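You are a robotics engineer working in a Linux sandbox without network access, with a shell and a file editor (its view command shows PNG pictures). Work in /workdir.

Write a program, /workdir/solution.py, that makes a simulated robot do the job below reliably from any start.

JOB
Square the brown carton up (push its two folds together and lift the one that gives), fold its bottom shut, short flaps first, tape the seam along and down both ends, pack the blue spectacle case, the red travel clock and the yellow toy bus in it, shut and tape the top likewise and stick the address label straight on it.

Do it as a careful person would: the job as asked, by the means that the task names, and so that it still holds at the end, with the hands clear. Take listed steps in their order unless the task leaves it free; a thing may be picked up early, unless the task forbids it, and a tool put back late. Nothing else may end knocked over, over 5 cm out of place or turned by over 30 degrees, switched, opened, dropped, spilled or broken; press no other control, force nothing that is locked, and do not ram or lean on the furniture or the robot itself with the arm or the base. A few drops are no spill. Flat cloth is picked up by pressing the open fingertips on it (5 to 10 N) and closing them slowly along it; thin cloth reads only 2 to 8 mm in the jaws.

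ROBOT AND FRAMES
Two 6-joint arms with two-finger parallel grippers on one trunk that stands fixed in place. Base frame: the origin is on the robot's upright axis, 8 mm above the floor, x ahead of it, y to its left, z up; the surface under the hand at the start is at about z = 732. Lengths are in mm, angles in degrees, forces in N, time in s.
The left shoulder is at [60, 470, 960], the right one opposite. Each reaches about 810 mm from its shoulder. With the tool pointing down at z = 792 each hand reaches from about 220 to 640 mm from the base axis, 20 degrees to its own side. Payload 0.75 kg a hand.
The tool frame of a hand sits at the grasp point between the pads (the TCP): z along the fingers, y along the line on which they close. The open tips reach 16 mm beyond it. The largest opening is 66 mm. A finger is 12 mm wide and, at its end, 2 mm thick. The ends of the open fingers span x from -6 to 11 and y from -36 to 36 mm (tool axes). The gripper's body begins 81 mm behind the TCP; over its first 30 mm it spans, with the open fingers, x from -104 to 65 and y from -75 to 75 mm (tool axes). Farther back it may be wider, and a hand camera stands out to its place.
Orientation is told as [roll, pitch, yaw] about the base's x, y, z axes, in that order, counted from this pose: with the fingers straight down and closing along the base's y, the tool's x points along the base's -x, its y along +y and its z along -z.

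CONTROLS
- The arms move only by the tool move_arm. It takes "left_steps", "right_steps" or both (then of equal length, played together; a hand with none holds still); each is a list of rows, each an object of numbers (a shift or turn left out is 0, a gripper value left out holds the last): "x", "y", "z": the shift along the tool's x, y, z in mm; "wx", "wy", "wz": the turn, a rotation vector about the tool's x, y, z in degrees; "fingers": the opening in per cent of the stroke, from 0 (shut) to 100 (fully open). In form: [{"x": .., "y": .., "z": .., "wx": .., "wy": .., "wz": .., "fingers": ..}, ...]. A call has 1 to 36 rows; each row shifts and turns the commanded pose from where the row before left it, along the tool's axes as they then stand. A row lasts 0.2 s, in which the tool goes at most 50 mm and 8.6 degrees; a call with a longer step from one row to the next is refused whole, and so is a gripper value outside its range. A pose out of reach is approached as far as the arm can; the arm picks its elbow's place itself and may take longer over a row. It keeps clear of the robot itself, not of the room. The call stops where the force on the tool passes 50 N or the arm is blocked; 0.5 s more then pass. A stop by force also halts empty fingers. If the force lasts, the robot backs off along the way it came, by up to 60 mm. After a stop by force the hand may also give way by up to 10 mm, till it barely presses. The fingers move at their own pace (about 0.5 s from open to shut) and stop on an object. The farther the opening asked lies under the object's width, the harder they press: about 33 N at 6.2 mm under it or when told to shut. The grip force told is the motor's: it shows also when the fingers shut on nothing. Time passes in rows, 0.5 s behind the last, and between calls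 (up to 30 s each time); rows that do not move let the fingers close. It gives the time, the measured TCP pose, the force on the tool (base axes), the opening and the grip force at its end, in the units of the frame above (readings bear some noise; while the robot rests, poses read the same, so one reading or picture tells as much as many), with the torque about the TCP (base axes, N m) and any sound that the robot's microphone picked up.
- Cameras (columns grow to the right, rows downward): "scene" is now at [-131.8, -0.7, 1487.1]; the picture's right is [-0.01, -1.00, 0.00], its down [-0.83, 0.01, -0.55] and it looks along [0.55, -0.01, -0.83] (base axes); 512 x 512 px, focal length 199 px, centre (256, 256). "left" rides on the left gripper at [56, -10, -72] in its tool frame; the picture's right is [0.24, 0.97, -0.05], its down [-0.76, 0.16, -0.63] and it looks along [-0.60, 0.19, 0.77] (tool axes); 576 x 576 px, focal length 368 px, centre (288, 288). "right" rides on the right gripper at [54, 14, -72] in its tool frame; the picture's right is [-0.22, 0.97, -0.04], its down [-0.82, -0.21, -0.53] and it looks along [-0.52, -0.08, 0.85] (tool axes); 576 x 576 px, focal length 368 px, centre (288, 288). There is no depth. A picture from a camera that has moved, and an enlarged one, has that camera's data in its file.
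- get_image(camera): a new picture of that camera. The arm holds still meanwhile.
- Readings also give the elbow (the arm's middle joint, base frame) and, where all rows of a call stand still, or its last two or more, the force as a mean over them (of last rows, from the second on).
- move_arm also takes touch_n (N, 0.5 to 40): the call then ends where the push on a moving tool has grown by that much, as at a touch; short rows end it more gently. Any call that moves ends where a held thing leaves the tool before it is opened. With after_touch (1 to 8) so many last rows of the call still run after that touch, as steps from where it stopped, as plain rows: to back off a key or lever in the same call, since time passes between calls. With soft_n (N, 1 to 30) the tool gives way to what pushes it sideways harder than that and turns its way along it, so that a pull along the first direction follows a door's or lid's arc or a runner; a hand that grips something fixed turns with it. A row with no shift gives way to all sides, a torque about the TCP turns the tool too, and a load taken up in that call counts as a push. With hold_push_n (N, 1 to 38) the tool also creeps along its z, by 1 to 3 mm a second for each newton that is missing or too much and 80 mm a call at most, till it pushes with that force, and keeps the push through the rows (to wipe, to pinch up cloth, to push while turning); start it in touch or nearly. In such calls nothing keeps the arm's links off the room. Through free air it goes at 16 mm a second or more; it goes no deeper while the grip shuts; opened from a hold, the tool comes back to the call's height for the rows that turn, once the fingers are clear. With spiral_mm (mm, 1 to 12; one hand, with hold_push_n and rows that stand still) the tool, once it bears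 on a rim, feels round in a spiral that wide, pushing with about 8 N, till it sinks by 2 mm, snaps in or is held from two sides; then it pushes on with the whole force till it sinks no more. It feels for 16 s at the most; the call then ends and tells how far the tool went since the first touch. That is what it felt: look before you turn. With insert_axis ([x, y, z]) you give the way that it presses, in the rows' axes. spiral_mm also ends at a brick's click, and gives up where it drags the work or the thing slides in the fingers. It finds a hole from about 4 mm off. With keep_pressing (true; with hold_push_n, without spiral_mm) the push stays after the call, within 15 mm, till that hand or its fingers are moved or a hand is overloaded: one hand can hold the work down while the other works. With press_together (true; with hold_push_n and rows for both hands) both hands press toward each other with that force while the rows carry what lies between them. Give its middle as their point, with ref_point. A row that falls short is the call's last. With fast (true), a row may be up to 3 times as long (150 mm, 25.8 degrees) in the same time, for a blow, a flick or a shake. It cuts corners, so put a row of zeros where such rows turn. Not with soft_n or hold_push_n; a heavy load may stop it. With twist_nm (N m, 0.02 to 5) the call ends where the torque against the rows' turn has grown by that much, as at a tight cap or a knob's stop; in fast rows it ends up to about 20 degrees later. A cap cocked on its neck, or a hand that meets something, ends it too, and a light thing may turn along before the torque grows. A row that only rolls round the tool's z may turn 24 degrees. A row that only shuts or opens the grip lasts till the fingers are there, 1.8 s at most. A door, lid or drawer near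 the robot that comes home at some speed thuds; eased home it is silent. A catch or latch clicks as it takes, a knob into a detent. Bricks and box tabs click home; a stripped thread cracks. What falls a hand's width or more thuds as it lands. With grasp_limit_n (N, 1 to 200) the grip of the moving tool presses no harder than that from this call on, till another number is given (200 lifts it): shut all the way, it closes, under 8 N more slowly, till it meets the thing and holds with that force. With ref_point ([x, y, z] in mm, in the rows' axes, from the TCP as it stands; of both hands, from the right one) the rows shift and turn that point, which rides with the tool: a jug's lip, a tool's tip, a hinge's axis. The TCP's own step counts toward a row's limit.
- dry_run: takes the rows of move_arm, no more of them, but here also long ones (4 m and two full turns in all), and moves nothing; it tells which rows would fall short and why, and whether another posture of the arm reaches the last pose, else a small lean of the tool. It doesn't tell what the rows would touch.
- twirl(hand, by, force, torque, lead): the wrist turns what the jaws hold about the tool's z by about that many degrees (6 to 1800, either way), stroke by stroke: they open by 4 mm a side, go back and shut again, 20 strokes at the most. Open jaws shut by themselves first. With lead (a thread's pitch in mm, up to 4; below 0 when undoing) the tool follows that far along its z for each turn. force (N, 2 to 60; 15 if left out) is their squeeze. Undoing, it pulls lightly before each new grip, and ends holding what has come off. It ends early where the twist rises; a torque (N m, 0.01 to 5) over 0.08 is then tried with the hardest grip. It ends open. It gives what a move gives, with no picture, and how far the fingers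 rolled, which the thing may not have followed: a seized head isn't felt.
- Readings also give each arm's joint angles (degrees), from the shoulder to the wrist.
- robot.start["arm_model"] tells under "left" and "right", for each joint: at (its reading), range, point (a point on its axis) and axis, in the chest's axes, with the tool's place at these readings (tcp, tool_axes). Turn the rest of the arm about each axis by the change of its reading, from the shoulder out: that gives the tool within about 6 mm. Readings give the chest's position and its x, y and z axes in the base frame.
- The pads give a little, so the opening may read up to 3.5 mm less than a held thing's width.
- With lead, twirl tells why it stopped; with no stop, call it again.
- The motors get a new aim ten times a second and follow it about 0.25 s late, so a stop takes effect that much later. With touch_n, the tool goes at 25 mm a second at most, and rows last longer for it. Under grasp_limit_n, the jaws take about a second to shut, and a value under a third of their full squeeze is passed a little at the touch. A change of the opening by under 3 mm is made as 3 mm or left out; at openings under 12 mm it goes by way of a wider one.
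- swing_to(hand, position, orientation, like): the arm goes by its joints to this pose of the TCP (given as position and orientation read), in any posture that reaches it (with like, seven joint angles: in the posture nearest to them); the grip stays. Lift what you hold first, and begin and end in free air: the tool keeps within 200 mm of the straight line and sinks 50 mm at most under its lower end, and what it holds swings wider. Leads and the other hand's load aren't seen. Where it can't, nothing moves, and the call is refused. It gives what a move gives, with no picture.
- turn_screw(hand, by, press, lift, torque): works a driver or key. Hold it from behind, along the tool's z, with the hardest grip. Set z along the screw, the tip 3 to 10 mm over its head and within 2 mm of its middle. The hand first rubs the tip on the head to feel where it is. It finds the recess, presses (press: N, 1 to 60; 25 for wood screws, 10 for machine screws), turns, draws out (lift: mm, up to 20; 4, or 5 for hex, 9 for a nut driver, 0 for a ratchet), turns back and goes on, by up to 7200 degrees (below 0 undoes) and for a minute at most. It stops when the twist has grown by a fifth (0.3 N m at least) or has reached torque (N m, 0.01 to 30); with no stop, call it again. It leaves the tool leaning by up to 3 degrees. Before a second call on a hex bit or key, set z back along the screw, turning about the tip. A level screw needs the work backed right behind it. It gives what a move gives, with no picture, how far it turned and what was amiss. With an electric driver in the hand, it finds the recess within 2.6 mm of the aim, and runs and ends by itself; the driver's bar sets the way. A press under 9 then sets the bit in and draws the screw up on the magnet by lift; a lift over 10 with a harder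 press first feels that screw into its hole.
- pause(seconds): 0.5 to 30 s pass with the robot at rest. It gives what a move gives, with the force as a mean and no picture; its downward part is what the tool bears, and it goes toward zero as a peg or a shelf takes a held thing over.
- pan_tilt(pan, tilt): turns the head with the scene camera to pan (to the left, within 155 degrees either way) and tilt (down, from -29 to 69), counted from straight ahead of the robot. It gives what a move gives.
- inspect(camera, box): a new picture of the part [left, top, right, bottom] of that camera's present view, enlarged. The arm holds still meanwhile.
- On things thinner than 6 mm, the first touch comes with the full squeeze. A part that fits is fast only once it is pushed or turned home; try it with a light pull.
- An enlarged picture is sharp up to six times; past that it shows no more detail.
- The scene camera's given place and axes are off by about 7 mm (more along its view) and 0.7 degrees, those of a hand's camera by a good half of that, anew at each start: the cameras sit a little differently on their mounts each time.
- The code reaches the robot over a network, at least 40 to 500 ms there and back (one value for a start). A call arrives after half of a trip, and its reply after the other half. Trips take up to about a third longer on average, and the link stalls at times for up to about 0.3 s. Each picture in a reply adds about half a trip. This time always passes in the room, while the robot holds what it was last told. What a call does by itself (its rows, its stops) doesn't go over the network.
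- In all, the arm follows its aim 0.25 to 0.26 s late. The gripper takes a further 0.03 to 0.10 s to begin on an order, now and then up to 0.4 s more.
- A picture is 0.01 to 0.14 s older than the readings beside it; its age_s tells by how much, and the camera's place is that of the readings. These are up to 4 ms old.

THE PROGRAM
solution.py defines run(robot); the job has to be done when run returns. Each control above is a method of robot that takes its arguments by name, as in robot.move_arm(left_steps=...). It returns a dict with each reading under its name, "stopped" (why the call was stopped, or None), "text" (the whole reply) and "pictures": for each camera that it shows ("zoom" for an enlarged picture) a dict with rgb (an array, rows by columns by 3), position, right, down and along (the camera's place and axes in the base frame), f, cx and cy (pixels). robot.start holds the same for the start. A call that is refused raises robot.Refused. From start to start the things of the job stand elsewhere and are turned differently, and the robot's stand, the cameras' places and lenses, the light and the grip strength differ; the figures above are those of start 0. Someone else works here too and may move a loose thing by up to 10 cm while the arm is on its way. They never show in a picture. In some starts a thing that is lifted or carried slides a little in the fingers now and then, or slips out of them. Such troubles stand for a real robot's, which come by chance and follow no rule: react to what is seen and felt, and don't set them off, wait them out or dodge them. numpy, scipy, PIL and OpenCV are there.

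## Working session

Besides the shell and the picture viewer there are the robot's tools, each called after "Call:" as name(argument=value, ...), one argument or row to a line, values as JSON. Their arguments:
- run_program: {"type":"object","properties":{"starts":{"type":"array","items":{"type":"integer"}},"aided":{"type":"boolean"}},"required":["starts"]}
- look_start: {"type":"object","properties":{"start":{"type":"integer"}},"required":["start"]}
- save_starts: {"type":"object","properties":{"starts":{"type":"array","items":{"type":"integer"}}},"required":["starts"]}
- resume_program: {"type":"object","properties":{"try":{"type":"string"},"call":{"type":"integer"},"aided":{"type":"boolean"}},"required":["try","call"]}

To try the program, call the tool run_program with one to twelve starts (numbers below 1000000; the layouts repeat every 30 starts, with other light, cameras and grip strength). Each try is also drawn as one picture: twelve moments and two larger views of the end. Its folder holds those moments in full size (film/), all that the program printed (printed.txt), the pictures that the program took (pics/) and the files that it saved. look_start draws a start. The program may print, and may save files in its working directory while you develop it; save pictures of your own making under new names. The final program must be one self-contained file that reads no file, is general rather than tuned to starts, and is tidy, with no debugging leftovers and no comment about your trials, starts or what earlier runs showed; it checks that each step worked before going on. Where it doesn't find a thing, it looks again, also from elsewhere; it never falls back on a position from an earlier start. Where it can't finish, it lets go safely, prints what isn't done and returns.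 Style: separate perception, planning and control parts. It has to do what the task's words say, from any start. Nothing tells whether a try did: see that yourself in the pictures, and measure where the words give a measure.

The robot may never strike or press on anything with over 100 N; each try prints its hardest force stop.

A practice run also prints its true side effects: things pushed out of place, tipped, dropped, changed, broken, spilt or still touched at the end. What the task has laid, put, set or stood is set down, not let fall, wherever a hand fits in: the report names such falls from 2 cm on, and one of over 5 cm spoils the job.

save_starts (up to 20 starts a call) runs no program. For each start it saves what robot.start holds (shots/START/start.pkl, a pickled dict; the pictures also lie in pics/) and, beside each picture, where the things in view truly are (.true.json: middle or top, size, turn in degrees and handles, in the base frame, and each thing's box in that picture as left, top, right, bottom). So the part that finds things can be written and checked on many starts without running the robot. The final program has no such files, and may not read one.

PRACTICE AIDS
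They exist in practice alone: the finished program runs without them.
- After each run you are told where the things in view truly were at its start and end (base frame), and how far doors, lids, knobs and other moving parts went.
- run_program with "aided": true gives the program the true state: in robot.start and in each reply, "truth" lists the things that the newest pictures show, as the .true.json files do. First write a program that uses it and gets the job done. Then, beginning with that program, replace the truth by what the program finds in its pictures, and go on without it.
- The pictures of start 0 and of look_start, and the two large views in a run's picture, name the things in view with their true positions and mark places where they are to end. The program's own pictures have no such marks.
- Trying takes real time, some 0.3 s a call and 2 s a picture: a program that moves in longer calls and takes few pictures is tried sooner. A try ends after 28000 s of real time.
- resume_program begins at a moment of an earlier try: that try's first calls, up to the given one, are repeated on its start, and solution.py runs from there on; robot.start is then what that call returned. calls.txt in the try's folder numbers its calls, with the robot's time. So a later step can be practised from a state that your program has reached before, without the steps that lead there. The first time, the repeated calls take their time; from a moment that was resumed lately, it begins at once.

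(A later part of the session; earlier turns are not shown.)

```bash
cd /workdir; cat > tmp/e.py <<'EOF'
import sys; sys.path.insert(0,'/workdir/dev')
from sub import *
between('n_','    def straddle','    def pick_up','''    def straddle(self, side, kind, pose, width):
        """Bring the open fingers down on either side of a thing. They feel their way, lest they tip it and it wedges."""
        def sinks_to(goal):
            return self.rig.move(step=8, touch_n=15, **{side: goal}) and self.arms[side].shortfall[2] > -6

        self.travel(side, from_above(pose)[0], width)
        if self.scene.is_gone(kind):
            raise Mishap(f'the {kind.name} is not where it was')
        for aside in (0, 5, -5):
            beside = pose.shifted(aside * pose.R[:, 1])
            if aside:
                self.rig.move(step=8, **{side: [self.arms[side].pose.shifted(10 * UP), from_above(beside)[0]]})
            if sinks_to(beside.shifted(11 * UP)) and sinks_to(beside):
                return
        self.withdraw(side, 80)
        raise Mishap(f'a finger came down on the {kind.name}')

''')
EOF
python3 tmp/e.py; grep -n 'def from_above' -A4 src/*.py; cat src/o_gun.py src/l_plan_gun.py; bash dev/s.sh '116_start16' shut_bottom | grep -v 'advance\|^fits\|^there' | cut -c1-150 | head -150
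```

```text
src/i_plan_steps.py:39:def from_above(pose):
src/i_plan_steps.py-40-    return [pose.shifted(65 * UP), pose.shifted(30 * UP), pose]
src/i_plan_steps.py-41-
src/i_plan_steps.py-42-
src/i_plan_steps.py-43-def plan_touch(scene, side, near):
# ======================================================================================
# The job
# ======================================================================================

class GunHandling(Worker):
    """Taking the tape gun in the right hand, and putting it back."""

    gun_home, gun_is_out = None, False      # where the gun belongs, and whether it has been taken from there
    gun_taken = gun_seat = None             # the tool's pose in the gun's frame: as taken, and as last seen or felt

    def gun_is_home(self):
        gun, home = self.scene.things[GUN], self.gun_home
        return home and norm(gun.middle - home.middle) < 28 and gun.pose.gap(home.pose)[1] < 16

    def take_gun(self, grasp):
        gun = self.scene.things[GUN]
        self.straddle('right', GUN, gun_way(gun, grasp)[0], min(gun.kind.handle_width + 28, WIDEST))
        self.grasp('right', GUN, gun_load(grasp), gun.kind.handle_width)
        if not (self.gun_is_out or self.gun_is_home()):
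            self.gun_home = gun
        self.gun_is_out, self.gun_taken, self.gun_seat = True, grasp, grasp
        self.shift({'right': 50 * UP}, step=20)
        self.check_hold('right')

    def lay_gun(self, goal):
        tool, *away = gun_way(goal, self.gun_taken)
        self.travel('right', tool.shifted(50 * UP))
        self.set_down('right', tool, 11)
        self.release('right', min(self.arms['right'].width + 32, WIDEST))
        self.scene.things[GUN] = goal
        self.rig.move(step=15, right=away)

    def move_gun(self, plan):
        """Lay the gun elsewhere by a plan. If there is none, slide it to where it can be grasped."""
        if plan:
            grasp, goal = plan.option
            self.take_gun(grasp)
            return self.lay_gun(goal)
        pull = plan_gun_pull(self.scene, self.scene.things[GUN])
        if not pull:
            raise Trouble('the tape gun is out of reach')
        moved, way = pull.option
        self.drag({'right': way})
        self.scene.things[GUN] = moved

    def find_gun(self):
        """Find the gun. If it has fallen on another side than its plate, turn it back by one side."""
        self.park('left')
        scene, gun = self.scene, self.find(GUN)
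        if gun.kind is GUN:
            return gun
        way = plan_toppling(scene, gun).option
        if way:
            self.travel('right', way[0], 0)
            self.rig.move(step=8, touch_n=15, right=way)
            scene.things[GUN] = toppled(gun)
        else:
            kind = GUN_TIPPED if gun.kind is GUN_ON_FACE else gun.kind
            self.move_gun(plan_gun_rest(scene, carrying_grasps(scene, gun), kind,
                                        lambda moved: plan_toppling(scene, moved).slack))
        raise Mishap('the tape gun had to be turned over')

    @persistent
    def lay_gun_aside(self, spot):
        """Have the gun lie well away from a spot, till it is needed."""
        def slack(gun):
            return Blocks(gun.boxes()).gaps(spot[None]).min() / 50 - 2.8

        gun = self.find_gun()
        if not self.gun_is_out or slack(gun) < -0.4:
            self.move_gun(plan_gun_rest(self.scene, carrying_grasps(self.scene, gun), GUN, slack))
            self.find_gun()

    def see_gun_seat(self):
        arm = self.arms['right']
        gun = self.scene.look_at_gun(arm.pose @ gun_grasp().inverse())
        if gun:
            self.gun_seat = gun.inverse() @ arm.pose
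            arm.load = gun_load(self.gun_seat)
        return gun

    @persistent
    def wield_gun(self):
        """Hold the gun upright beside the carton and see how it sits in the jaws."""
        scene, was_held = self.scene, 'right' in self.held
        if not was_held:
            gun = self.find_gun()
            plan = plan_gun_grasp(scene, gun)
            if not plan:
                grasps = carrying_grasps(scene, gun)
                self.move_gun(plan_gun_rest(scene, grasps, GUN, lambda moved: gun_slack(scene, moved, gun_grasp()))
                              or plan_gun_rest(scene, grasps))
                raise Mishap('the tape gun had to be laid ready')
            self.take_gun(plan.option)
            self.pass_halt()
        self.travel('right', BESIDE_RIGHT_END.goal(scene.carton, self.gun_seat).pose)
        seen = self.from_elsewhere(self.see_gun_seat)
        slid = self.gun_seat.gap(self.gun_taken)[0] > (12 if was_held else 22)
        drooped = taping_slack(scene.carton, scene.boxes(), self.gun_seat) <= 0
        if not seen or slid or drooped:
            scene.gun_droops |= drooped
            self.put_gun_down()
            raise Mishap('the tape gun has turned in the jaws')

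    def pass_halt(self):
        halt = plan_gun_halt(self.scene, self.gun_seat)
        if halt:
            self.travel('right', halt.option)

    def put_gun_down(self):
        if 'right' in self.held:
            grasps = [self.gun_taken]
            plan = plan_gun_move(self.scene, grasps, self.gun_home) or plan_gun_rest(self.scene, grasps)
            if not plan:
                raise Trouble('there is no place for the tape gun')
            self.pass_halt()
            self.lay_gun(plan.option[1])

    @persistent
    def put_gun_back(self):
        self.put_gun_down()
        scene, gun = self.scene, self.find_gun()
        if not self.gun_is_home():
            grasps, homing = (carrying_grasps(scene, each) for each in (gun, self.gun_home))
            self.move_gun(plan_gun_move(scene, grasps, self.gun_home)
                          or plan_gun_rest(scene, grasps, GUN, lambda moved: plan_gun_move(scene, homing, moved).slack)
                          or plan_gun_rest(scene, grasps))
            raise Mishap('the tape gun was not at its place')
        self.gun_is_out = False


# ======================================================================================
# Planning: picking the tape gun up and laying it down
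# ======================================================================================

def gun_way(gun, grasp):
    """The right hand's poses at a resting gun: on the handle, off it, and above it."""
    tool = gun.pose @ gun.kind.rest @ grasp
    off = tool @ upright(0, 0, -55 * (gun.kind is GUN_TIPPED), 0)
    return [tool, off, off.shifted(70 * UP)]


def gun_slack(scene, gun, grasp):
    """How well the right hand can pick the gun up where it rests, or lay it down there."""
    room = Room('right', scene.boxes(but=[GUN]) + [scene.carton.box, scene.top()], 54)
    return 1.5 * room.slack(gun_way(gun, grasp)[::2])


def plan_gun_grasp(scene, gun):
    """A grasp with which the gun can be picked up and led along the seam; a little askew where the wrist needs it."""
    def slacks(grasp):
        yield gun_slack(scene, gun, grasp)
        yield 2 * taping_slack(scene.carton, scene.boxes(but=[GUN]), grasp)

    return best_of((Pose(GUN_GRIP, rot_z(turn) @ rot_x(cant) @ gun_grasp(lean).R)
                    for lean, turn, cant in around(GUN_LEANS, either_way(12, 4), either_way(8, 8))), least(slacks))


def carrying_grasps(scene, gun):
    """All grasps with which the gun can be picked up where it rests, the best first."""
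    grasps, roll = [], Blocks(gun.boxes()[:2])
    rest, backs = gun.kind.rest, (30,) if gun.kind is GUN_ON_FACE else (0, 30)
    for lean, back, spin, turn in around((20, 10, 30, 0, -20, 45, -40), backs, (180, 0), either_way(8, 8)):
        grasp = rest.inverse() @ Pose(rest.at(GUN_GRIP - back * EX), rot_z(turn) @ tool_axes(0, lean, spin))
        if roll.gaps(gun_way(gun, grasp)[0].at(hand_points(54))).min() > 2 and gun_slack(scene, gun, grasp) > 0:
            grasps.append(grasp)
    return sorted(grasps, key=lambda grasp: gun_slack(scene, gun, grasp) < 0.5)


def plan_gun_move(scene, grasps, goal):
    """The one of some grasps with which the gun can be laid down as a goal has it, and that goal."""
    return best_of(((grasp, goal) for grasp in grasps), lambda move: gun_slack(scene, goal, move[0]))


def plan_gun_rest(scene, grasps, kind=GUN, further=lambda gun: 1.0):
    """The same for a free place in the open, where the gun rests on some side and has slack for what is to follow."""
    blocks = Blocks(scene.boxes(but=[GUN]) + [scene.carton.box])
    points = Thing(kind, upright(0, 0, 0, 0), np.ones(3), 0).outline()

    def slacks(gun):
        yield scene.edge_distance(gun.pose.at(points)).min() / 30
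        yield blocks.gaps(gun.pose.at(points)).min() / 25 - 0.6
        yield plan_gun_move(scene, grasps, gun).slack
        yield further(gun)

    places = (upright(400 + x, y - 560, scene.table, 40 + yaw) @ upright(-GUN_GRIP[0], 0, 0, 0)
              for x, y, yaw in around(either_way(120, 40), either_way(150, 50), either_way(180, 20)))
    rest = best_of((Thing(kind, place, np.ones(3), 0) for place in places), least(slacks))
    return rest and plan_gun_move(scene, grasps, rest.option)


def toppled(gun):
    """Where a gun that stands on edge comes to lie when it is pushed over onto its plate."""
    rest, half_width = gun.kind.rest, 42 if gun.kind is GUN_ON_ROLLER else 82
    return Thing(GUN, gun.pose @ upright(0, -half_width * np.sign(rest.R[1, 2]), 0, 0), np.ones(3), 0)


def plan_toppling(scene, gun):
    """The right hand's poses for that push. It is high on the roll and rises with it, or the gun would slide."""
    if gun.kind is GUN_ON_FACE or least(functools.partial(resting_slacks, scene, gap=10))(toppled(gun)) <= 0:
        return Choice(None, 0.0)
    hub = (gun.pose @ gun.kind.rest @ upright(*HUB, 0)).shifted(28 * UP)
    push = unit(toppled(gun).pose.p - gun.pose.p) + 0.55 * UP
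    return plan_drag('right', hub.shifted(-28 * push), hub.shifted(65 * push), scene.boxes(but=[GUN]) + [scene.carton.box])


def plan_gun_pull(scene, gun):
    """Where the gun, lying flat beyond the right hand's grasp, is to be slid by its roll."""
    return plan_pull(scene, gun, 'right', lambda moved: len(carrying_grasps(scene, moved)) / 6)


## 116_start16
== shut_bottom done #281 t=677
site [395,-110,-44]
#283 t=689 view [311,-160,857] -58 90
  carton q=0.28 len=1558 [311,-158,856] yaw -57.9 corner 88.7 [47,89,50,83]
PRINT Once more,since a thing is not where it was.
#284 back_off R [381,-131,970] sf[-1,-1,-1] F[0,-1,1] w40
#285 withdraw R [380,-132,995] sf[-1,-1,1] F[0,1,-1] w40
#287 t=699 view look<look_for [310,-160,857] -58 90
found tape gun ([479,-521,763],-2,np.float64(1.12))
#289 t=710 view is_gone<straddle [310,-160,857] -58 90
#290 straddle R [441,-543,752] sf[2,2,2] F[-1,1,2] w54
#291 grasp R [443,-543,753] sf[1,2,1] F[-1,1,2] w22
#292 take_gun R [446,-543,803] sf[-2,2,1] F[2,-1,-6] w22
#296 t=733 view look_at_gun<see_gun_seat [310,-160,857] -58 90
gun [0.8,1.6,1.2,-0.3,0.3,-5] 1.09
#298 t=743 view [310,-160,857] -58 90
  carton q=0.32 len=2690 [310,-158,856] yaw -57.9 corner 88.7 [47,89,50,83]
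#300 hold_down L [344,-82,913] sf[5,-1,-2] F[0,-1,14] w62
#301 draw_tape R [477,-261,1021] sf[0,0,1] F[3,1,-4] w22
#302 !! move_arm  ['heard: rip']
#302 press_roller R [472,-250,1040] sf[0,-4,0] F[2,-3,-6] w22
sunk 5.3 [3,-5,-1]
#303 press_roller R [471,-249,1040] sf[0,-4,0] F[3,-4,-6] w22
sunk 5.7 [6,-9,-2]
#304 !! move_arm  ['heard: rip']
#304 press_roller R [471,-249,1069] sf[0,-2,0] F[3,-4,-6] w22
sunk 1.6 [7,-11,-3]
#305 !! move_arm  ['heard: rip,rip']
#305 press_roller R [431,-191,1097] sf[-2,5,1] F[-1,-2,5] w22
sunk -2.8 [7,-11,-4]
#306 !! move_arm  ['heard: rip']
#306 press_roller R [405,-151,1097] sf[-1,6,4] F[0,-2,4] w22
sunk -0.1 [7,-11,-4]
#307 draw_tape L [345,-84,942] sf[4,1,-2] F[0,-1,-1] w66
#309 hold_down L [400,-75,910] sf[5,-3,0] F[-1,3,17] w0
#310 !! move_arm  ['heard: rip,rip,rip']
#310 press_roller R [356,-71,1097] sf[-2,5,4] F[-1,-2,3] w22
sunk -0.5 [7,-11,-1]
#311 !! move_arm  ['heard: rip,rip,rip']
#311 press_roller R [305,14,1086] sf[-3,4,3] F[1,-3,4] w22
sunk -0.7 [7,-11,2]
#312 !! move_arm  ['heard: rip,rip,rip']
#312 press_roller R [258,92,1002] sf[-6,5,0] F[-4,6,-2] w22
sunk 7.9 [2,-3,1]
#313 !! move_arm  ['heard: rip,rip']
#313 press_roller R [259,90,1003] sf[-6,4,-1] F[-4,6,-2] w23
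sunk 7.6 [-2,4,-4]
#314 press_roller R [255,91,979] sf[0,2,-2] F[-5,7,-2] w23
sunk 0.4 [-2,4,-4]
#315 t=798 view look_at_gun<see_gun_seat [310,-160,857] -58 90
gun [3,-0.3,3,0.4,0,-8.7] 1.05
#316 !! move_arm  ['heard: rip,rip']
#316 press_roller R [257,91,983] sf[-1,3,-2] F[-5,9,-3] w24
sunk 2.7 [-1,2,-2]
#317 !! move_arm  ['heard: snap']
#317 cut_tape R [277,54,1015] sf[4,0,-3] F[-5,8,-3] w24
#318 draw_tape R [496,-286,1119] sf[-3,3,-3] F[-1,-1,-6] w24
#319 draw_tape L [400,-78,938] sf[5,0,3] F[0,-2,-2] w0
#323 set_down R [446,-545,766] sf[-3,3,-1] F[-2,0,-1] w22
#324 set_down R [448,-545,763] sf[-5,4,-3] F[-2,1,1] w22
#325 set_down R [449,-545,758] sf[-5,4,-3] F[-2,0,0] w22
#326 set_down R [449,-546,753] sf[-5,5,-3] F[-3,0,0] w22
#327 release R [449,-546,752] sf[-5,5,-2] F[0,0,5] w22
#328 release R [448,-546,751] sf[-4,5,-1] F[0,-1,0] w54
#329 lay_gun R [442,-544,821] sf[2,3,3] F[0,0,-1] w54
#333 t=860 view look<look_for   
found tape gun ([489,-528,763],-1,np.float64(1.12))
#334 t=860 view   
#335 t=860 view   
  carton q=0.10 len=1204 NONE
#336 t=860 view   
#337 t=860 view   
  carton q=0.09 len=1207 NONE
#341 t=878 view   
#342 t=878 view   
  carton q=0.14 len=1133 NONE
#346 t=888 view   
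#347 t=888 view   
  carton q=0.27 len=641 [48,61,856] yaw -93.9 corner 94.7 [90,90,90,90]
#351 t=898 view seam_is_taped<check_tape [236,437,905] -11 30
tape [-30,-21,1]
PRINT Once more,since the tape has gaps.
#352 t=898 view look<look_for [235,437,905] -11 30
found tape gun ([490,-528,763],-1,np.float64(1.12))
#354 t=920 view is_gone<straddle [235,437,905] -11 30
#355 straddle R [449,-547,749] sf[-1,-2,0] F[1,0,1] w54
#356 grasp R [450,-547,749] sf[-1,-2,1] F[0,-1,2] w22
#357 take_gun R [452,-548,799] sf[-4,-1,1] F[0,0,-6] w22
#359 set_down R [406,-559,759] sf[-1,3,1] F[1,0,-3] w22
#360 set_down R [406,-559,755] sf[-1,3,1] F[0,-1,-2] w22
#361 set_down R [405,-559,749] sf[-1,3,1] F[1,0,-3] w22
#362 set_down R [406,-559,749] sf[-2,3,-3] F[-3,-1,9] w22
#363 release R [406,-559,748] sf[-2,3,-3] F[-3,1,14] w22
#364 release R [404,-558,744] sf[0,2,2] F[0,0,1] w54
#365 lay_gun R [404,-558,818] sf[0,1,2] F[0,0,-1] w54
PRINT Once more,since the tape gun had to be laid ready.
#367 t=946 view look<look_for [235,437,904] -11 30
found tape gun ([424,-516,763],38,np.float64(1.15))
#369 t=955 view is_gone<straddle [235,437,904] -11 30
#370 straddle R [406,-560,750] sf[0,4,1] F[-1,0,1] w54
#371 grasp R [406,-560,750] sf[0,3,1] F[2,0,3] w22
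#372 take_gun R [406,-559,799] sf[0,3,1] F[0,1,-6] w22
#374 set_down R [409,-557,764] sf[-3,3,-2] F[-1,0,1] w22
#375 set_down R [409,-558,758] sf[-2,3,-2] F[-1,-1,1] w22
#376 set_down R [408,-558,753] sf[-2,3,-2] F[0,0,1] w22
#377 set_down R [408,-558,750] sf[-2,3,-3] F[-3,1,9] w22
#378 release R [408,-558,750] sf[-2,3,-3] F[-3,-1,14] w22
#379 release R [407,-558,746] sf[0,3,1] F[-1,-1,1] w54
#380 lay_gun R [405,-556,819] sf[1,1,2] F[-1,1,-2] w54
PRINT Once more,since the tape gun had to be laid ready.
#382 t=979 view look<look_for [235,437,904] -12 30
found tape gun ([427,-514,763],36,np.float64(1.16))
#384 t=988 view is_gone<straddle [235,437,904] -12 30
#385 straddle R [407,-556,749] sf[1,2,2] F[0,0,2] w54
#386 grasp R [407,-556,749] sf[1,1,2] F[-2,0,4] w22
#387 take_gun R [409,-556,798] sf[-1,2,3] F[1,0,-6] w22
#389 set_down R [406,-556,759] sf[1,1,3] F[-1,-1,-3] w22
#390 set_down R [406,-556,755] sf[0,1,2] F[1,0,-2] w22
#391 set_down R [406,-556,750] sf[1,1,2] F[0,1,-2] w22
#392 set_down R [407,-556,749] sf[0,1,-2] F[-4,1,9] w22
#393 release R [407,-556,749] sf[-1,2,-2] F[-4,3,14] w22
#394 release R [404,-556,745] sf[2,2,2] F[-1,0,1] w54
#395 lay_gun R [406,-556,819] sf[0,2,2] F[1,0,-1] w54
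PRINT Once more,since the tape gun had to be laid ready.
#397 t=1012 view look<look_for [235,438,904] -12 30
found tape gun ([425,-513,763],39,np.float64(1.11))
#399 t=1021 view is_gone<straddle [235,438,904] -12 30
#400 straddle R [407,-556,750] sf[1,2,0] F[0,0,1] w54
#401 grasp R [407,-556,750] sf[1,2,1] F[0,0,1] w22
#402 take_gun R [409,-556,800] sf[-1,1,1] F[1,0,-6] w22
#404 set_down R [409,-558,764] sf[-3,3,-2] F[-2,-1,2] w22
#405 set_down R [408,-557,758] sf[-2,2,-1] F[1,0,0] w22
#406 set_down R [408,-557,753] sf[-1,3,-1] F[-1,0,2] w22
#407 set_down R [407,-557,750] sf[-1,3,-3] F[-4,1,9] w22
#408 release R [408,-558,750] sf[-1,3,-3] F[-5,2,15] w22
#409 release R [406,-557,746] sf[0,3,1] F[0,1,1] w54
#410 lay_gun R [406,-557,818] sf[0,2,2] F[0,0,-2] w54
PRINT Once more,since the tape gun had to be laid ready.
#412 t=1046 view look<look_for [235,438,904] -12 30
found tape gun ([426,-515,763],36,np.float64(1.16))
#414 t=1055 view is_gone<straddle [235,438,904] -12 30
#415 straddle R [408,-558,751] sf[0,3,0] F[1,0,1] w54
#416 grasp R [408,-558,750] sf[0,3,0] F[1,0,3] w22
#417 take_gun R [407,-556,801] sf[1,1,-1] F[1,-1,-5] w22
#419 set_down R [407,-558,763] sf[0,3,-2] F[-2,0,0] w22
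#420 set_down R [407,-558,758] sf[0,3,-2] F[-2,0,1] w22
#421 set_down R [406,-558,753] sf[1,3,-1] F[-1,0,2] w22
#422 set_down R [406,-558,750] sf[0,4,-3] F[-6,1,10] w22
#423 release R [407,-558,750] sf[-1,4,-3] F[-3,1,16] w22
```

```bash
cd /workdir; ls runs/116_start16/film/ | tr '\n' ' '; python3 dev/mont.py 3 520 runs/116_start16/{p298*,p315*,p335*,p342*,p351*}.png runs/116_start16/film/*0[78]*.png 2>&1 | tail -1; sed -n '318,336p' runs/116_start16/calls.txt | tr '\n' ';'; grep -n 'PARKED' src/[a-h]*.py; grep -n 'def hand_points' -B22 -A14 src/b_robot.py
```

```text
00_0s.png 01_42s.png 02_92s.png 03_138s.png 04_225s.png 05_327s.png 06_517s.png 07_725s.png 08_878s.png 09_946s.png 10_1172s.png 11_1302s.png 318 817.5 s move_arm;319 819.8 s move_arm;320 822.5 s move_arm;321 830.7 s move_arm;322 835.8 s move_arm;323 838.0 s move_arm;324 839.1 s move_arm;325 840.2 s move_arm;326 841.2 s move_arm;327 842.5 s move_arm;328 844.2 s move_arm;329 846.2 s move_arm;330 851.1 s move_arm;331 852.2 s swing_to;332 859.5 s move_arm;333 859.9 s inspect;334 862.9 s inspect;335 864.7 s inspect;336 868.9 s inspect;51-    pieces += [box_corners((-26, side * width / 2, -81), (22, side * (width / 2 + 27), -46)) for side in (1, -1)]
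52-    return [tool.at(piece) for piece in pieces + [box_corners(*block) for block in HAND_BLOCKS]]
53-
54-
55-def hand_boxes(tool):
56-    fingers = ((-22, -55, -81), (20, 55, TIP[2]))
57-    return [Box(tool, vec(*low), vec(*high)) for low, high in HAND_BLOCKS + [fingers]]
58-
59-
60-def edge_points(corners, spacing=22):
61-    """Points along the twelve edges of a solid whose corners are ordered as a box's."""
62-    points = [corners]
63-    for a, b in itertools.combinations(range(8), 2):
64-        if a ^ b in (1, 2, 4):
65-            points.append(np.linspace(corners[a], corners[b], int(norm(corners[b] - corners[a]) / spacing) + 2)[1:-1])
66-    return np.vstack(points)
67-
68-
69-TRUNK_SOLIDS = [edge_points(box.corners(), 30) for box in (ROBOT_PLATE, *ARM_BASES)]
70-
71-
72-@functools.lru_cache(maxsize=None)
73:def hand_points(width):
74-    """Points all over a hand, in tool axes."""
75-    return np.vstack([edge_points(piece) for piece in hand_solids(upright(0, 0, 0, 0), width)])
76-
77-
78-def link_box(start, end, radius):
79-    along = unit(end - start)
80-    axes = rot_z(heading(along)) @ rot_y(heading((along[2], norm(along[:2]))))
81-    return Box(Pose(start, axes), vec(-radius, -radius, -radius), vec(radius, radius, norm(end - start) + 0.6 * radius))
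82-
83-
84-class Load(namedtuple('Load', 'boxes weight centre contact')):
85-    """What a hand carries, in tool axes, and the point with which it pushes on things."""
86-
87-    @classmethod
```

View /workdir/tmp/m.png

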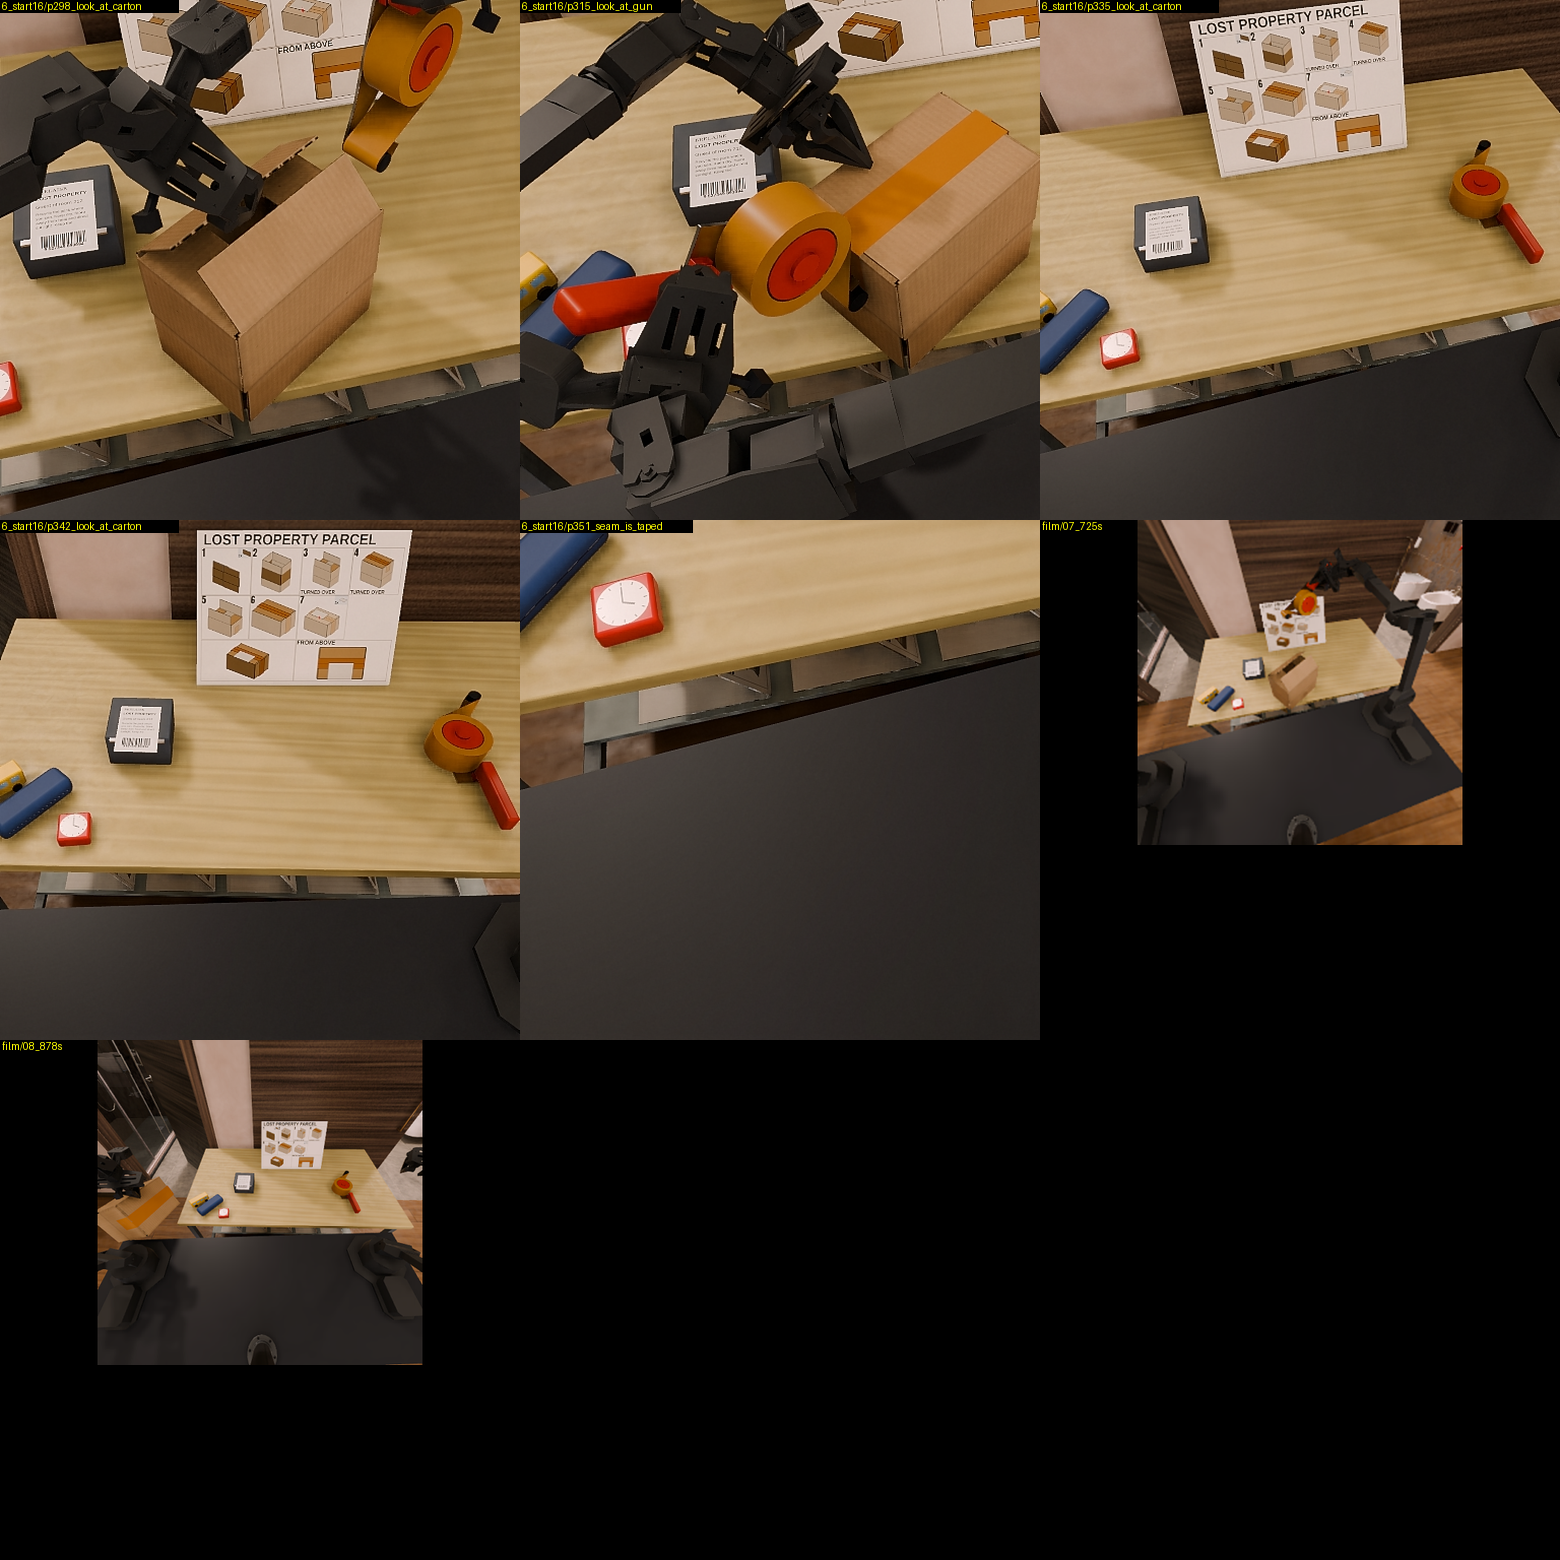

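```bash
cd /workdir; python3 - <<'EOF'
from PIL import Image
im=Image.open('runs/116_start16/film.png'); print(im.size)
a=Image.open('runs/116_start16/film/08_878s.png'); print(a.size)
w,h=im.size
b=im.crop((0,h-w//2,w,h)).resize((1400,700))
c=a.crop((0,int(a.size[1]*.28),int(a.size[0]*.36),int(a.size[1]*.68))).resize((540,600),Image.LANCZOS)
o=Image.new('RGB',(1400,1300)); o.paste(b,(0,0)); o.paste(c,(0,700)); o.save('tmp/m.png')
EOF
```

```text
(1280, 1000)
(640, 400)
```

View /workdir/tmp/m.png

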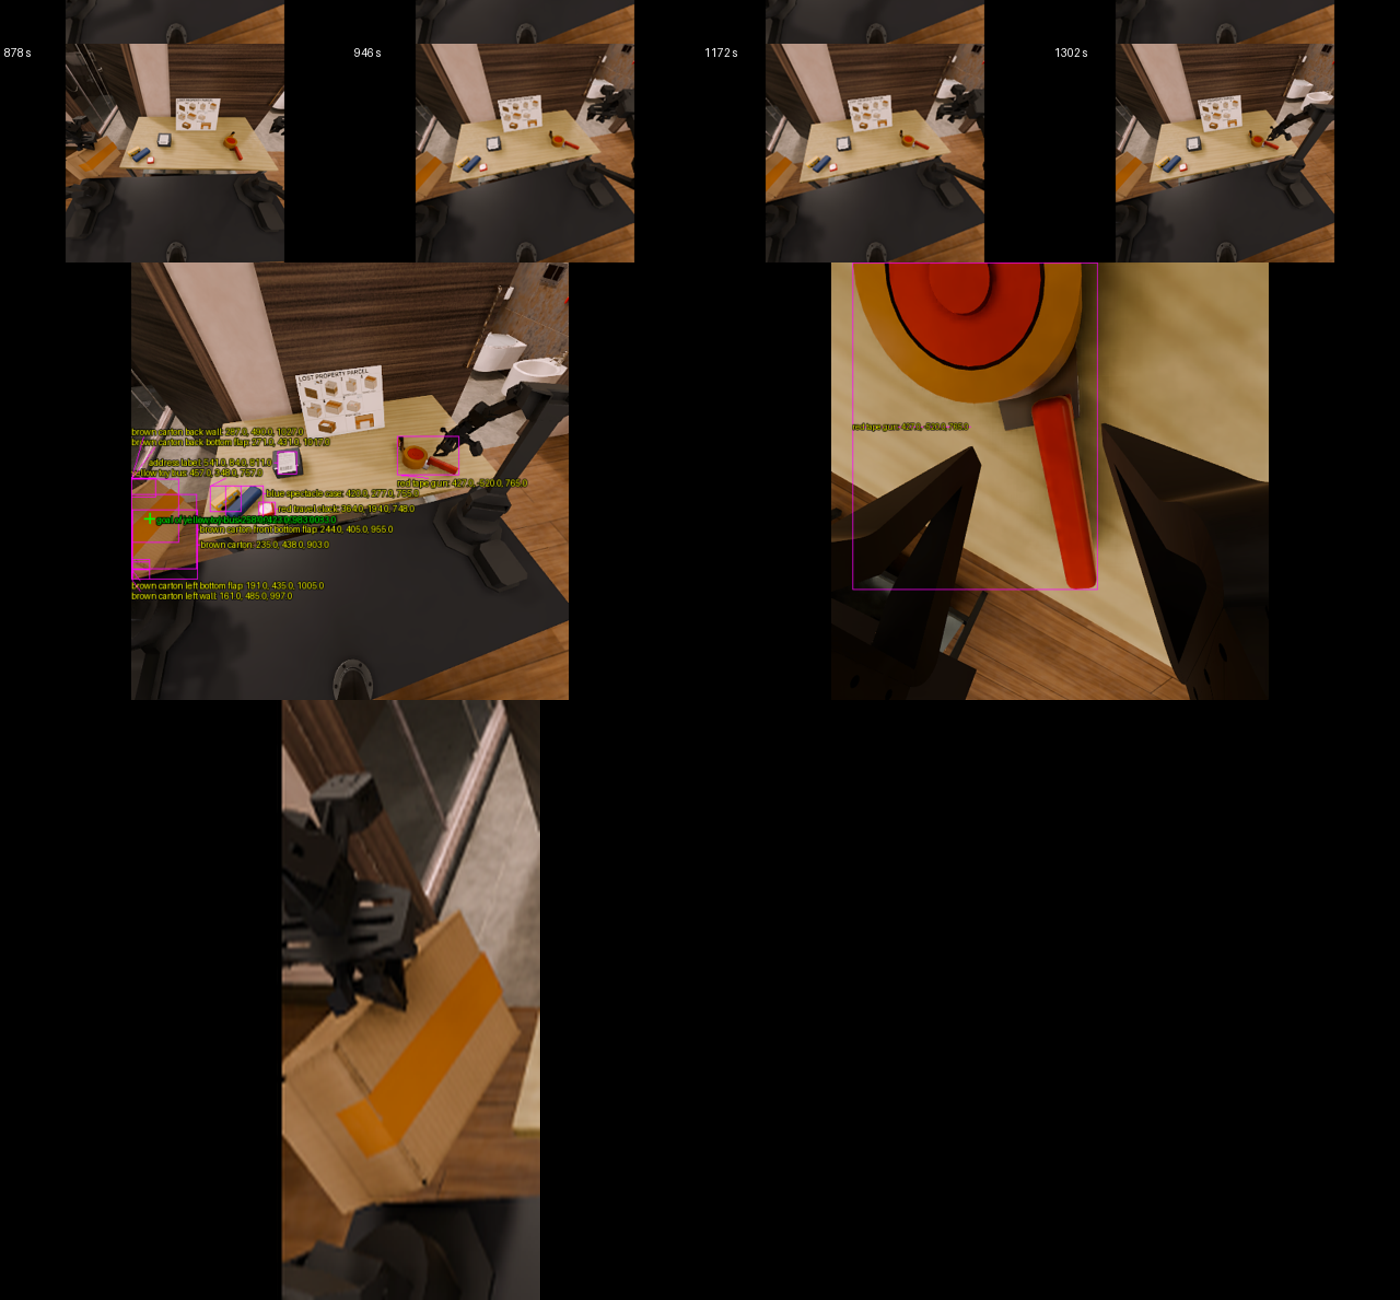

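```bash
cd /workdir; cat > tmp/x.py <<'EOF'
def trial(job):
    rig=job.rig; arm=job.arms['left']
    rig._take(rig.robot.pause(seconds=0.5)); log('tip',f1(arm.tip),f1(arm.force),arm.width,job.scene.table)
    rig.view(arm.tip,50); rig.hand_view('left')
    rig.move(left=Goal()); log('tip',f1(arm.tip)); rig.view(arm.tip,50)
    job.shift({'left':30*UP},step=10); rig.view(arm.tip,50); PEEP(job); rig.hand_view('left')
    rig.grip(left=30); rig.view(arm.tip,50); PEEP(job); rig.hand_view('left')
EOF
python3 build.py trial 116_start16 314 tmp/x.py
```

```text
/workdir/runs/116_start16 []
```

Call:
resume_program(
  try="116_start16",
  call=318,
  aided=true,
)

```text
start 16: the program ran to its end; ended at 829 s after 13 calls; force stops 0; side effects: wj carton back bottom is still touched; wj gun is still touched; picture: runs/120_start16/film.png
truly, at the start (base frame, mm): blue spectacle case middle [420.0, 277.0, 755.0], turned 136.0 degrees; brown carton inside top [452.0, -94.0, 809.0], turned -108.0 degrees; red travel clock middle [675.0, 154.0, 748.0], turned -87.0 degrees; yellow toy bus middle [395.0, 106.0, 757.0], turned 22.0 degrees; address label middle [541.0, 84.0, 811.0], turned -94.0 degrees; brown carton back bottom flap middle [368.0, -213.0, 746.0], turned to 0.0 degrees (shut 90.0, open 0.0); brown carton front bottom flap middle [413.0, -80.0, 737.0], turned to 0.0 degrees (shut 90.0, open 0.0); brown carton left bottom flap middle [428.0, -48.0, 744.0], turned to 0.0 degrees (shut 90.0, open 0.0); brown carton back wall middle [450.0, -240.0, 746.0], turned to 178.0 degrees (shut 90.0, open 0.0); brown carton left wall middle [506.0, -74.0, 744.0], turned to 2.0 degrees (shut 90.0, open 0.0); label feeder middle [567.0, 82.0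, 773.0], turned -94.0 degrees; brown carton back top flap middle [532.0, -268.0, 746.0], turned to 0.0 degrees (shut 90.0, open 0.0); brown carton front top flap middle [577.0, -135.0, 737.0], turned to 0.0 degrees (shut 90.0, open 0.0); brown carton left top flap middle [584.0, -101.0, 744.0], turned to 0.0 degrees (shut 90.0, open 0.0)
truly, at the end (base frame, mm): brown carton middle [321.0, -143.0, 864.0], turned -57.0 degrees; blue spectacle case middle [420.0, 277.0, 755.0], turned 136.0 degrees; brown carton inside top [378.0, -111.0, 917.0], turned -57.0 degrees; red travel clock middle [364.0, 194.0, 748.0], turned -87.0 degrees; yellow toy bus middle [457.0, 348.0, 757.0], turned -52.0 degrees; address label middle [541.0, 84.0, 811.0], turned -94.0 degrees; brown carton back bottom flap middle [409.0, -95.0, 928.0], turned to 90.3 degrees (shut 90.0, open 0.0); red tape gun middle [492.0, -306.0, 1083.0], turned 127.0 degrees; brown carton left bottom flap middle [340.0, -53.0, 925.0], turned to 90.0 degrees (shut 90.0, open 0.0); brown carton back wall middle [443.0, -70.0, 883.0], turned to 91.2 degrees (shut 90.0, open 0.0); brown carton front bottom flap middle [347.0, -131.0, 918.0], turned to 90.2 degrees (shut 90.0, open 0.0); brown carton right bottom flap middle [417.0, -172.0, 914.0], turned to 90.0 degrees (shut 90.0, open 0.0); brown carton left wall middle [324.0, -17.0, 882.0], turned to 88.8 degrees (shut 90.0, open 0.0); brown carton right wall middle [439.0, -196.0, 865.0], turned to 88.8 degrees (shut 90.0, open 0.0); brown carton back top flap middle [449.0, -58.0, 797.0], turned to -0.1 degrees (shut 90.0, open 0.0); brown carton left top flap middle [330.0, -5.0, 800.0], turned to -0.2 degrees (shut 90.0, open 0.0)
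truly, parts that move: brown carton back bottom flap turns from 90 (shut) to 0 (open) degrees: 0 at the start, -27.4 to 90.4 on the way, 90.3 at the end; brown carton front bottom flap turns from 90 (shut) to 0 (open) degrees: 0 at the start, -19.3 to 90.3 on the way, 90.2 at the end; brown carton left bottom flap turns from 90 (shut) to 0 (open) degrees: 0 at the start, 0 to 162.4 on the way, 90 at the end; brown carton back wall turns from 90 (shut) to 0 (open) degrees: 178 at the start, 45 to 178 on the way, 91.2 at the end; brown carton left wall turns from 90 (shut) to 0 (open) degrees: 2 at the start, 2 to 135 on the way, 88.8 at the end; brown carton back top flap turns from 90 (shut) to 0 (open) degrees: 0 at the start, -1.3 to 3.7 on the way, -0.1 at the end; brown carton front top flap turns from 90 (shut) to 0 (open) degrees: 0 at the start, -4 to 3.1 on the way, 1.3 at the end; brown carton left top flap turns from 90 (shut) to 0 (open) degrees: 0 at the start, -0.2 to 0 on the way, -0.2 at the end
```

```bash
cd /workdir; bash dev/s.sh '120*'; python3 dev/mont.py 3 480 runs/120*/p3*.png
```

```text
## 120_start16
resumed at 314
tip [399.9,-78.3,910] [1,-1.1,15] 0 735.7394843112991
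#316 t=819 view trial [311,-161,857] -58 90
#317 hand view
#318 trial L [400,-79,910] sf[4,1,0] F[-3,2,2] w0
tip [399.9,-78.6,910.2]
#319 t=821 view trial [311,-161,857] -58 90
#320 trial L [400,-77,940] sf[4,-1,0] F[0,1,-2] w0
#321 t=824 view trial [318,-145,867] -57 78
#322 t=824 view PEEP<trial [318,-145,867] -57 78
#323 hand view
#324 trial L [401,-78,946] sf[3,0,-6] F[0,2,-1] w30
#325 t=827 view trial [321,-143,864] -57 82
#326 t=827 view PEEP<trial [321,-143,864] -57 82
#327 hand view
== trial done #327 t=827
```

View /workdir/tmp/m.png

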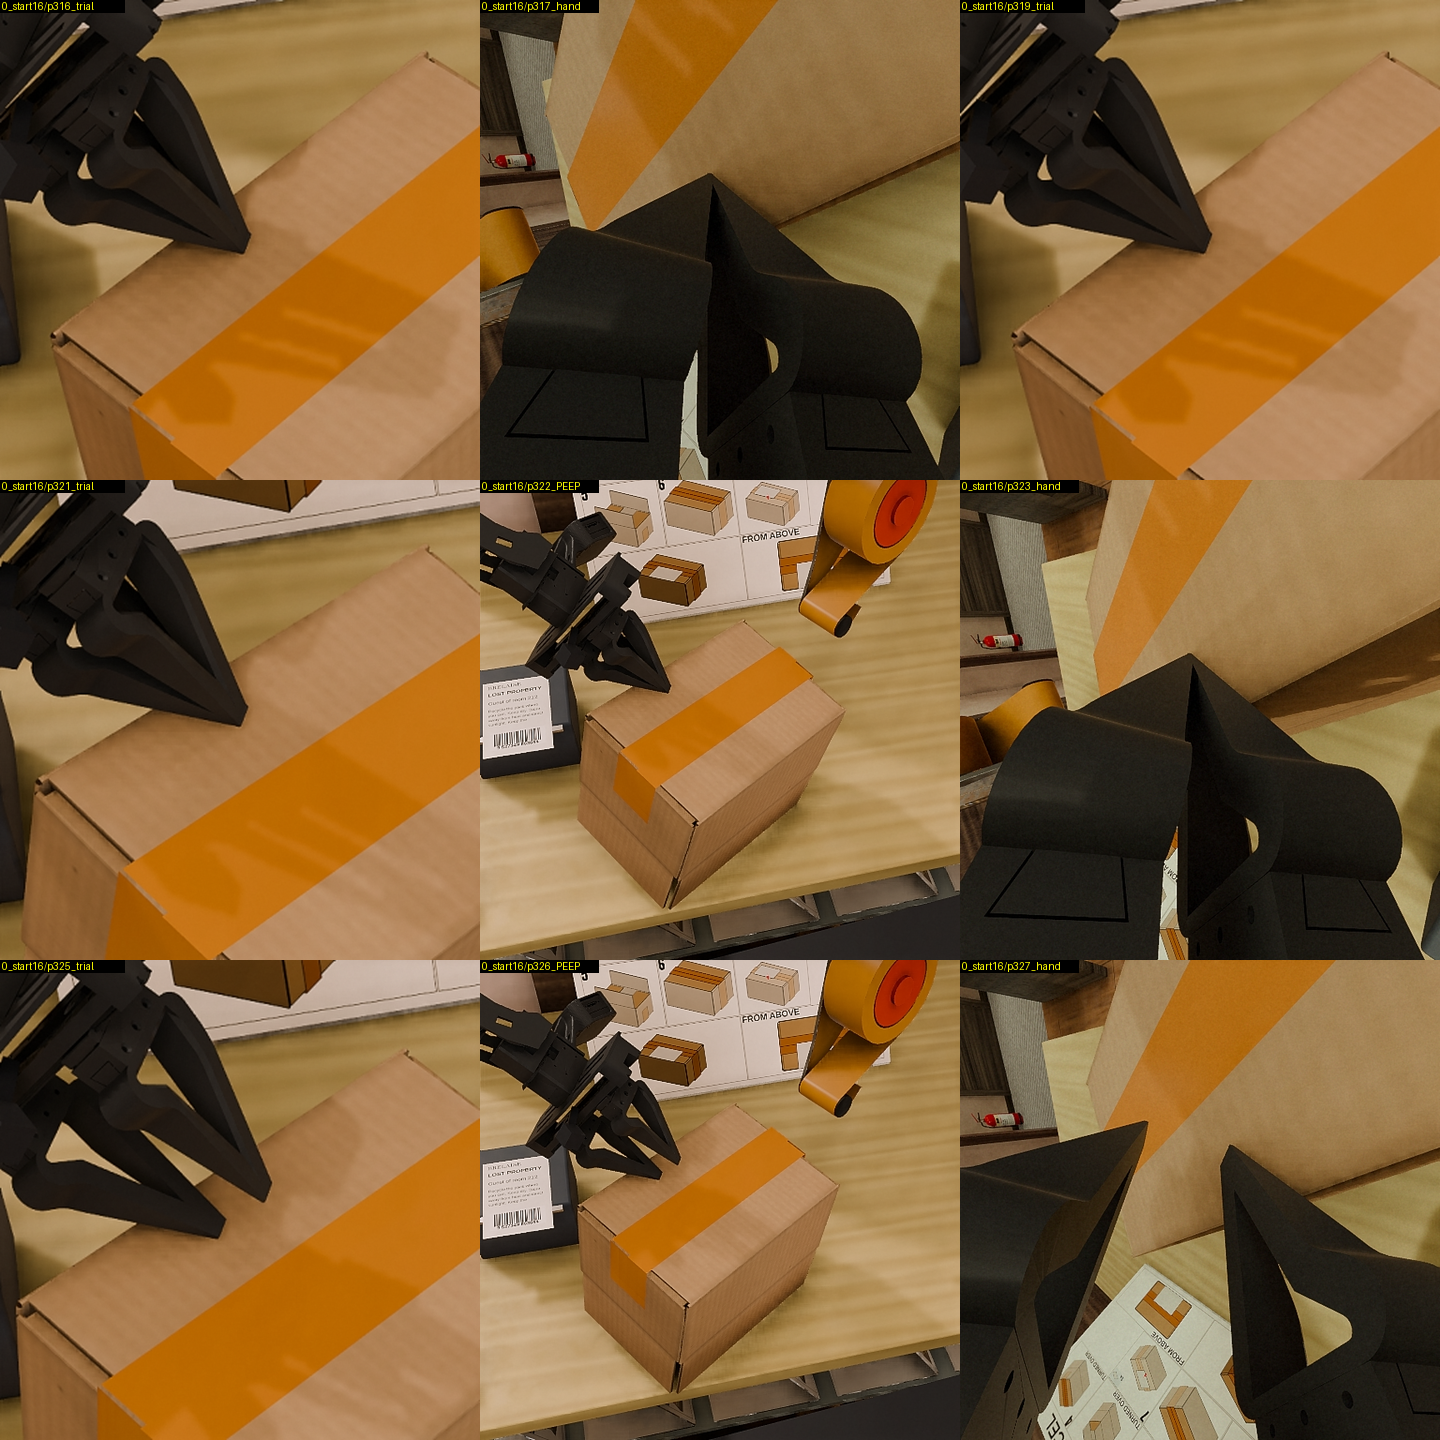

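```bash
cd /workdir; cat > tmp/x.py <<'EOF'
def trial(job):
    rig=job.rig; arm=job.arms['left']; c=job.scene.carton
    rig._take(rig.robot.pause(seconds=0.5))
    rig.move(left=Goal())
    p0=arm.aim; tip=p0.at(TIP)
    def test(name):
        log('TEST',name); p=arm.aim
        job.shift({'left':20*UP},step=10); PEEP(job); rig.move(step=10,left=p)
    h=unit(p0.R[:,2]*(1,1,0)); ax=np.cross(UP,h)
    def turned(v): return tip_pose(tip,from_rotvec(v)@p0.R)
    rig.move(step=10,turn=4,left=turned(-ax*22)); log('lean',np.degrees(np.arccos(-arm.pose.R[2,2]))); test('flatter')
    rig.move(step=10,turn=4,left=turned(p0.R[:,2]*35)); test('roll+')
    rig.move(step=10,turn=4,left=turned(-p0.R[:,2]*35)); test('roll-')
    rig.move(step=10,turn=4,left=turned(ax*20)); test('steeper')
EOF
python3 build.py trial 116_start16 314 tmp/x.py; grep -n 'def finger_hull' -B8 -A12 src/b_robot.py
```

```text
/workdir/runs/116_start16 []
30-    return rot_z(facing) @ rot_y(-lean) @ TOOL_DOWN @ rot_z(roll)
31-
32-
33-def tip_pose(tip, axes):
34-    """The tool's pose that brings the middle of the fingertips to a point."""
35-    return Pose(np.asarray(tip, float) - axes @ TIP, axes)
36-
37-
38:def finger_hull(width, side, length):
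39-    """The corners of one finger's last `length` mm, in tool axes."""
40-    corners = []
41-    for back in (0.0, length):
42-        for x in (-1.7 - 0.39 * back, 8.2 + 0.23 * back):
43-            for y in (0.1 * back, 1.7 + 0.41 * back):
44-                corners.append((x, side * (width / 2 + y), TIP[2] - back))
45-    return np.array(corners)
46-
47-
48-def hand_solids(tool, width):
49-    """The convex pieces of a hand, each as its corners."""
50-    pieces = [finger_hull(width, side, 62) for side in (1, -1)]
```

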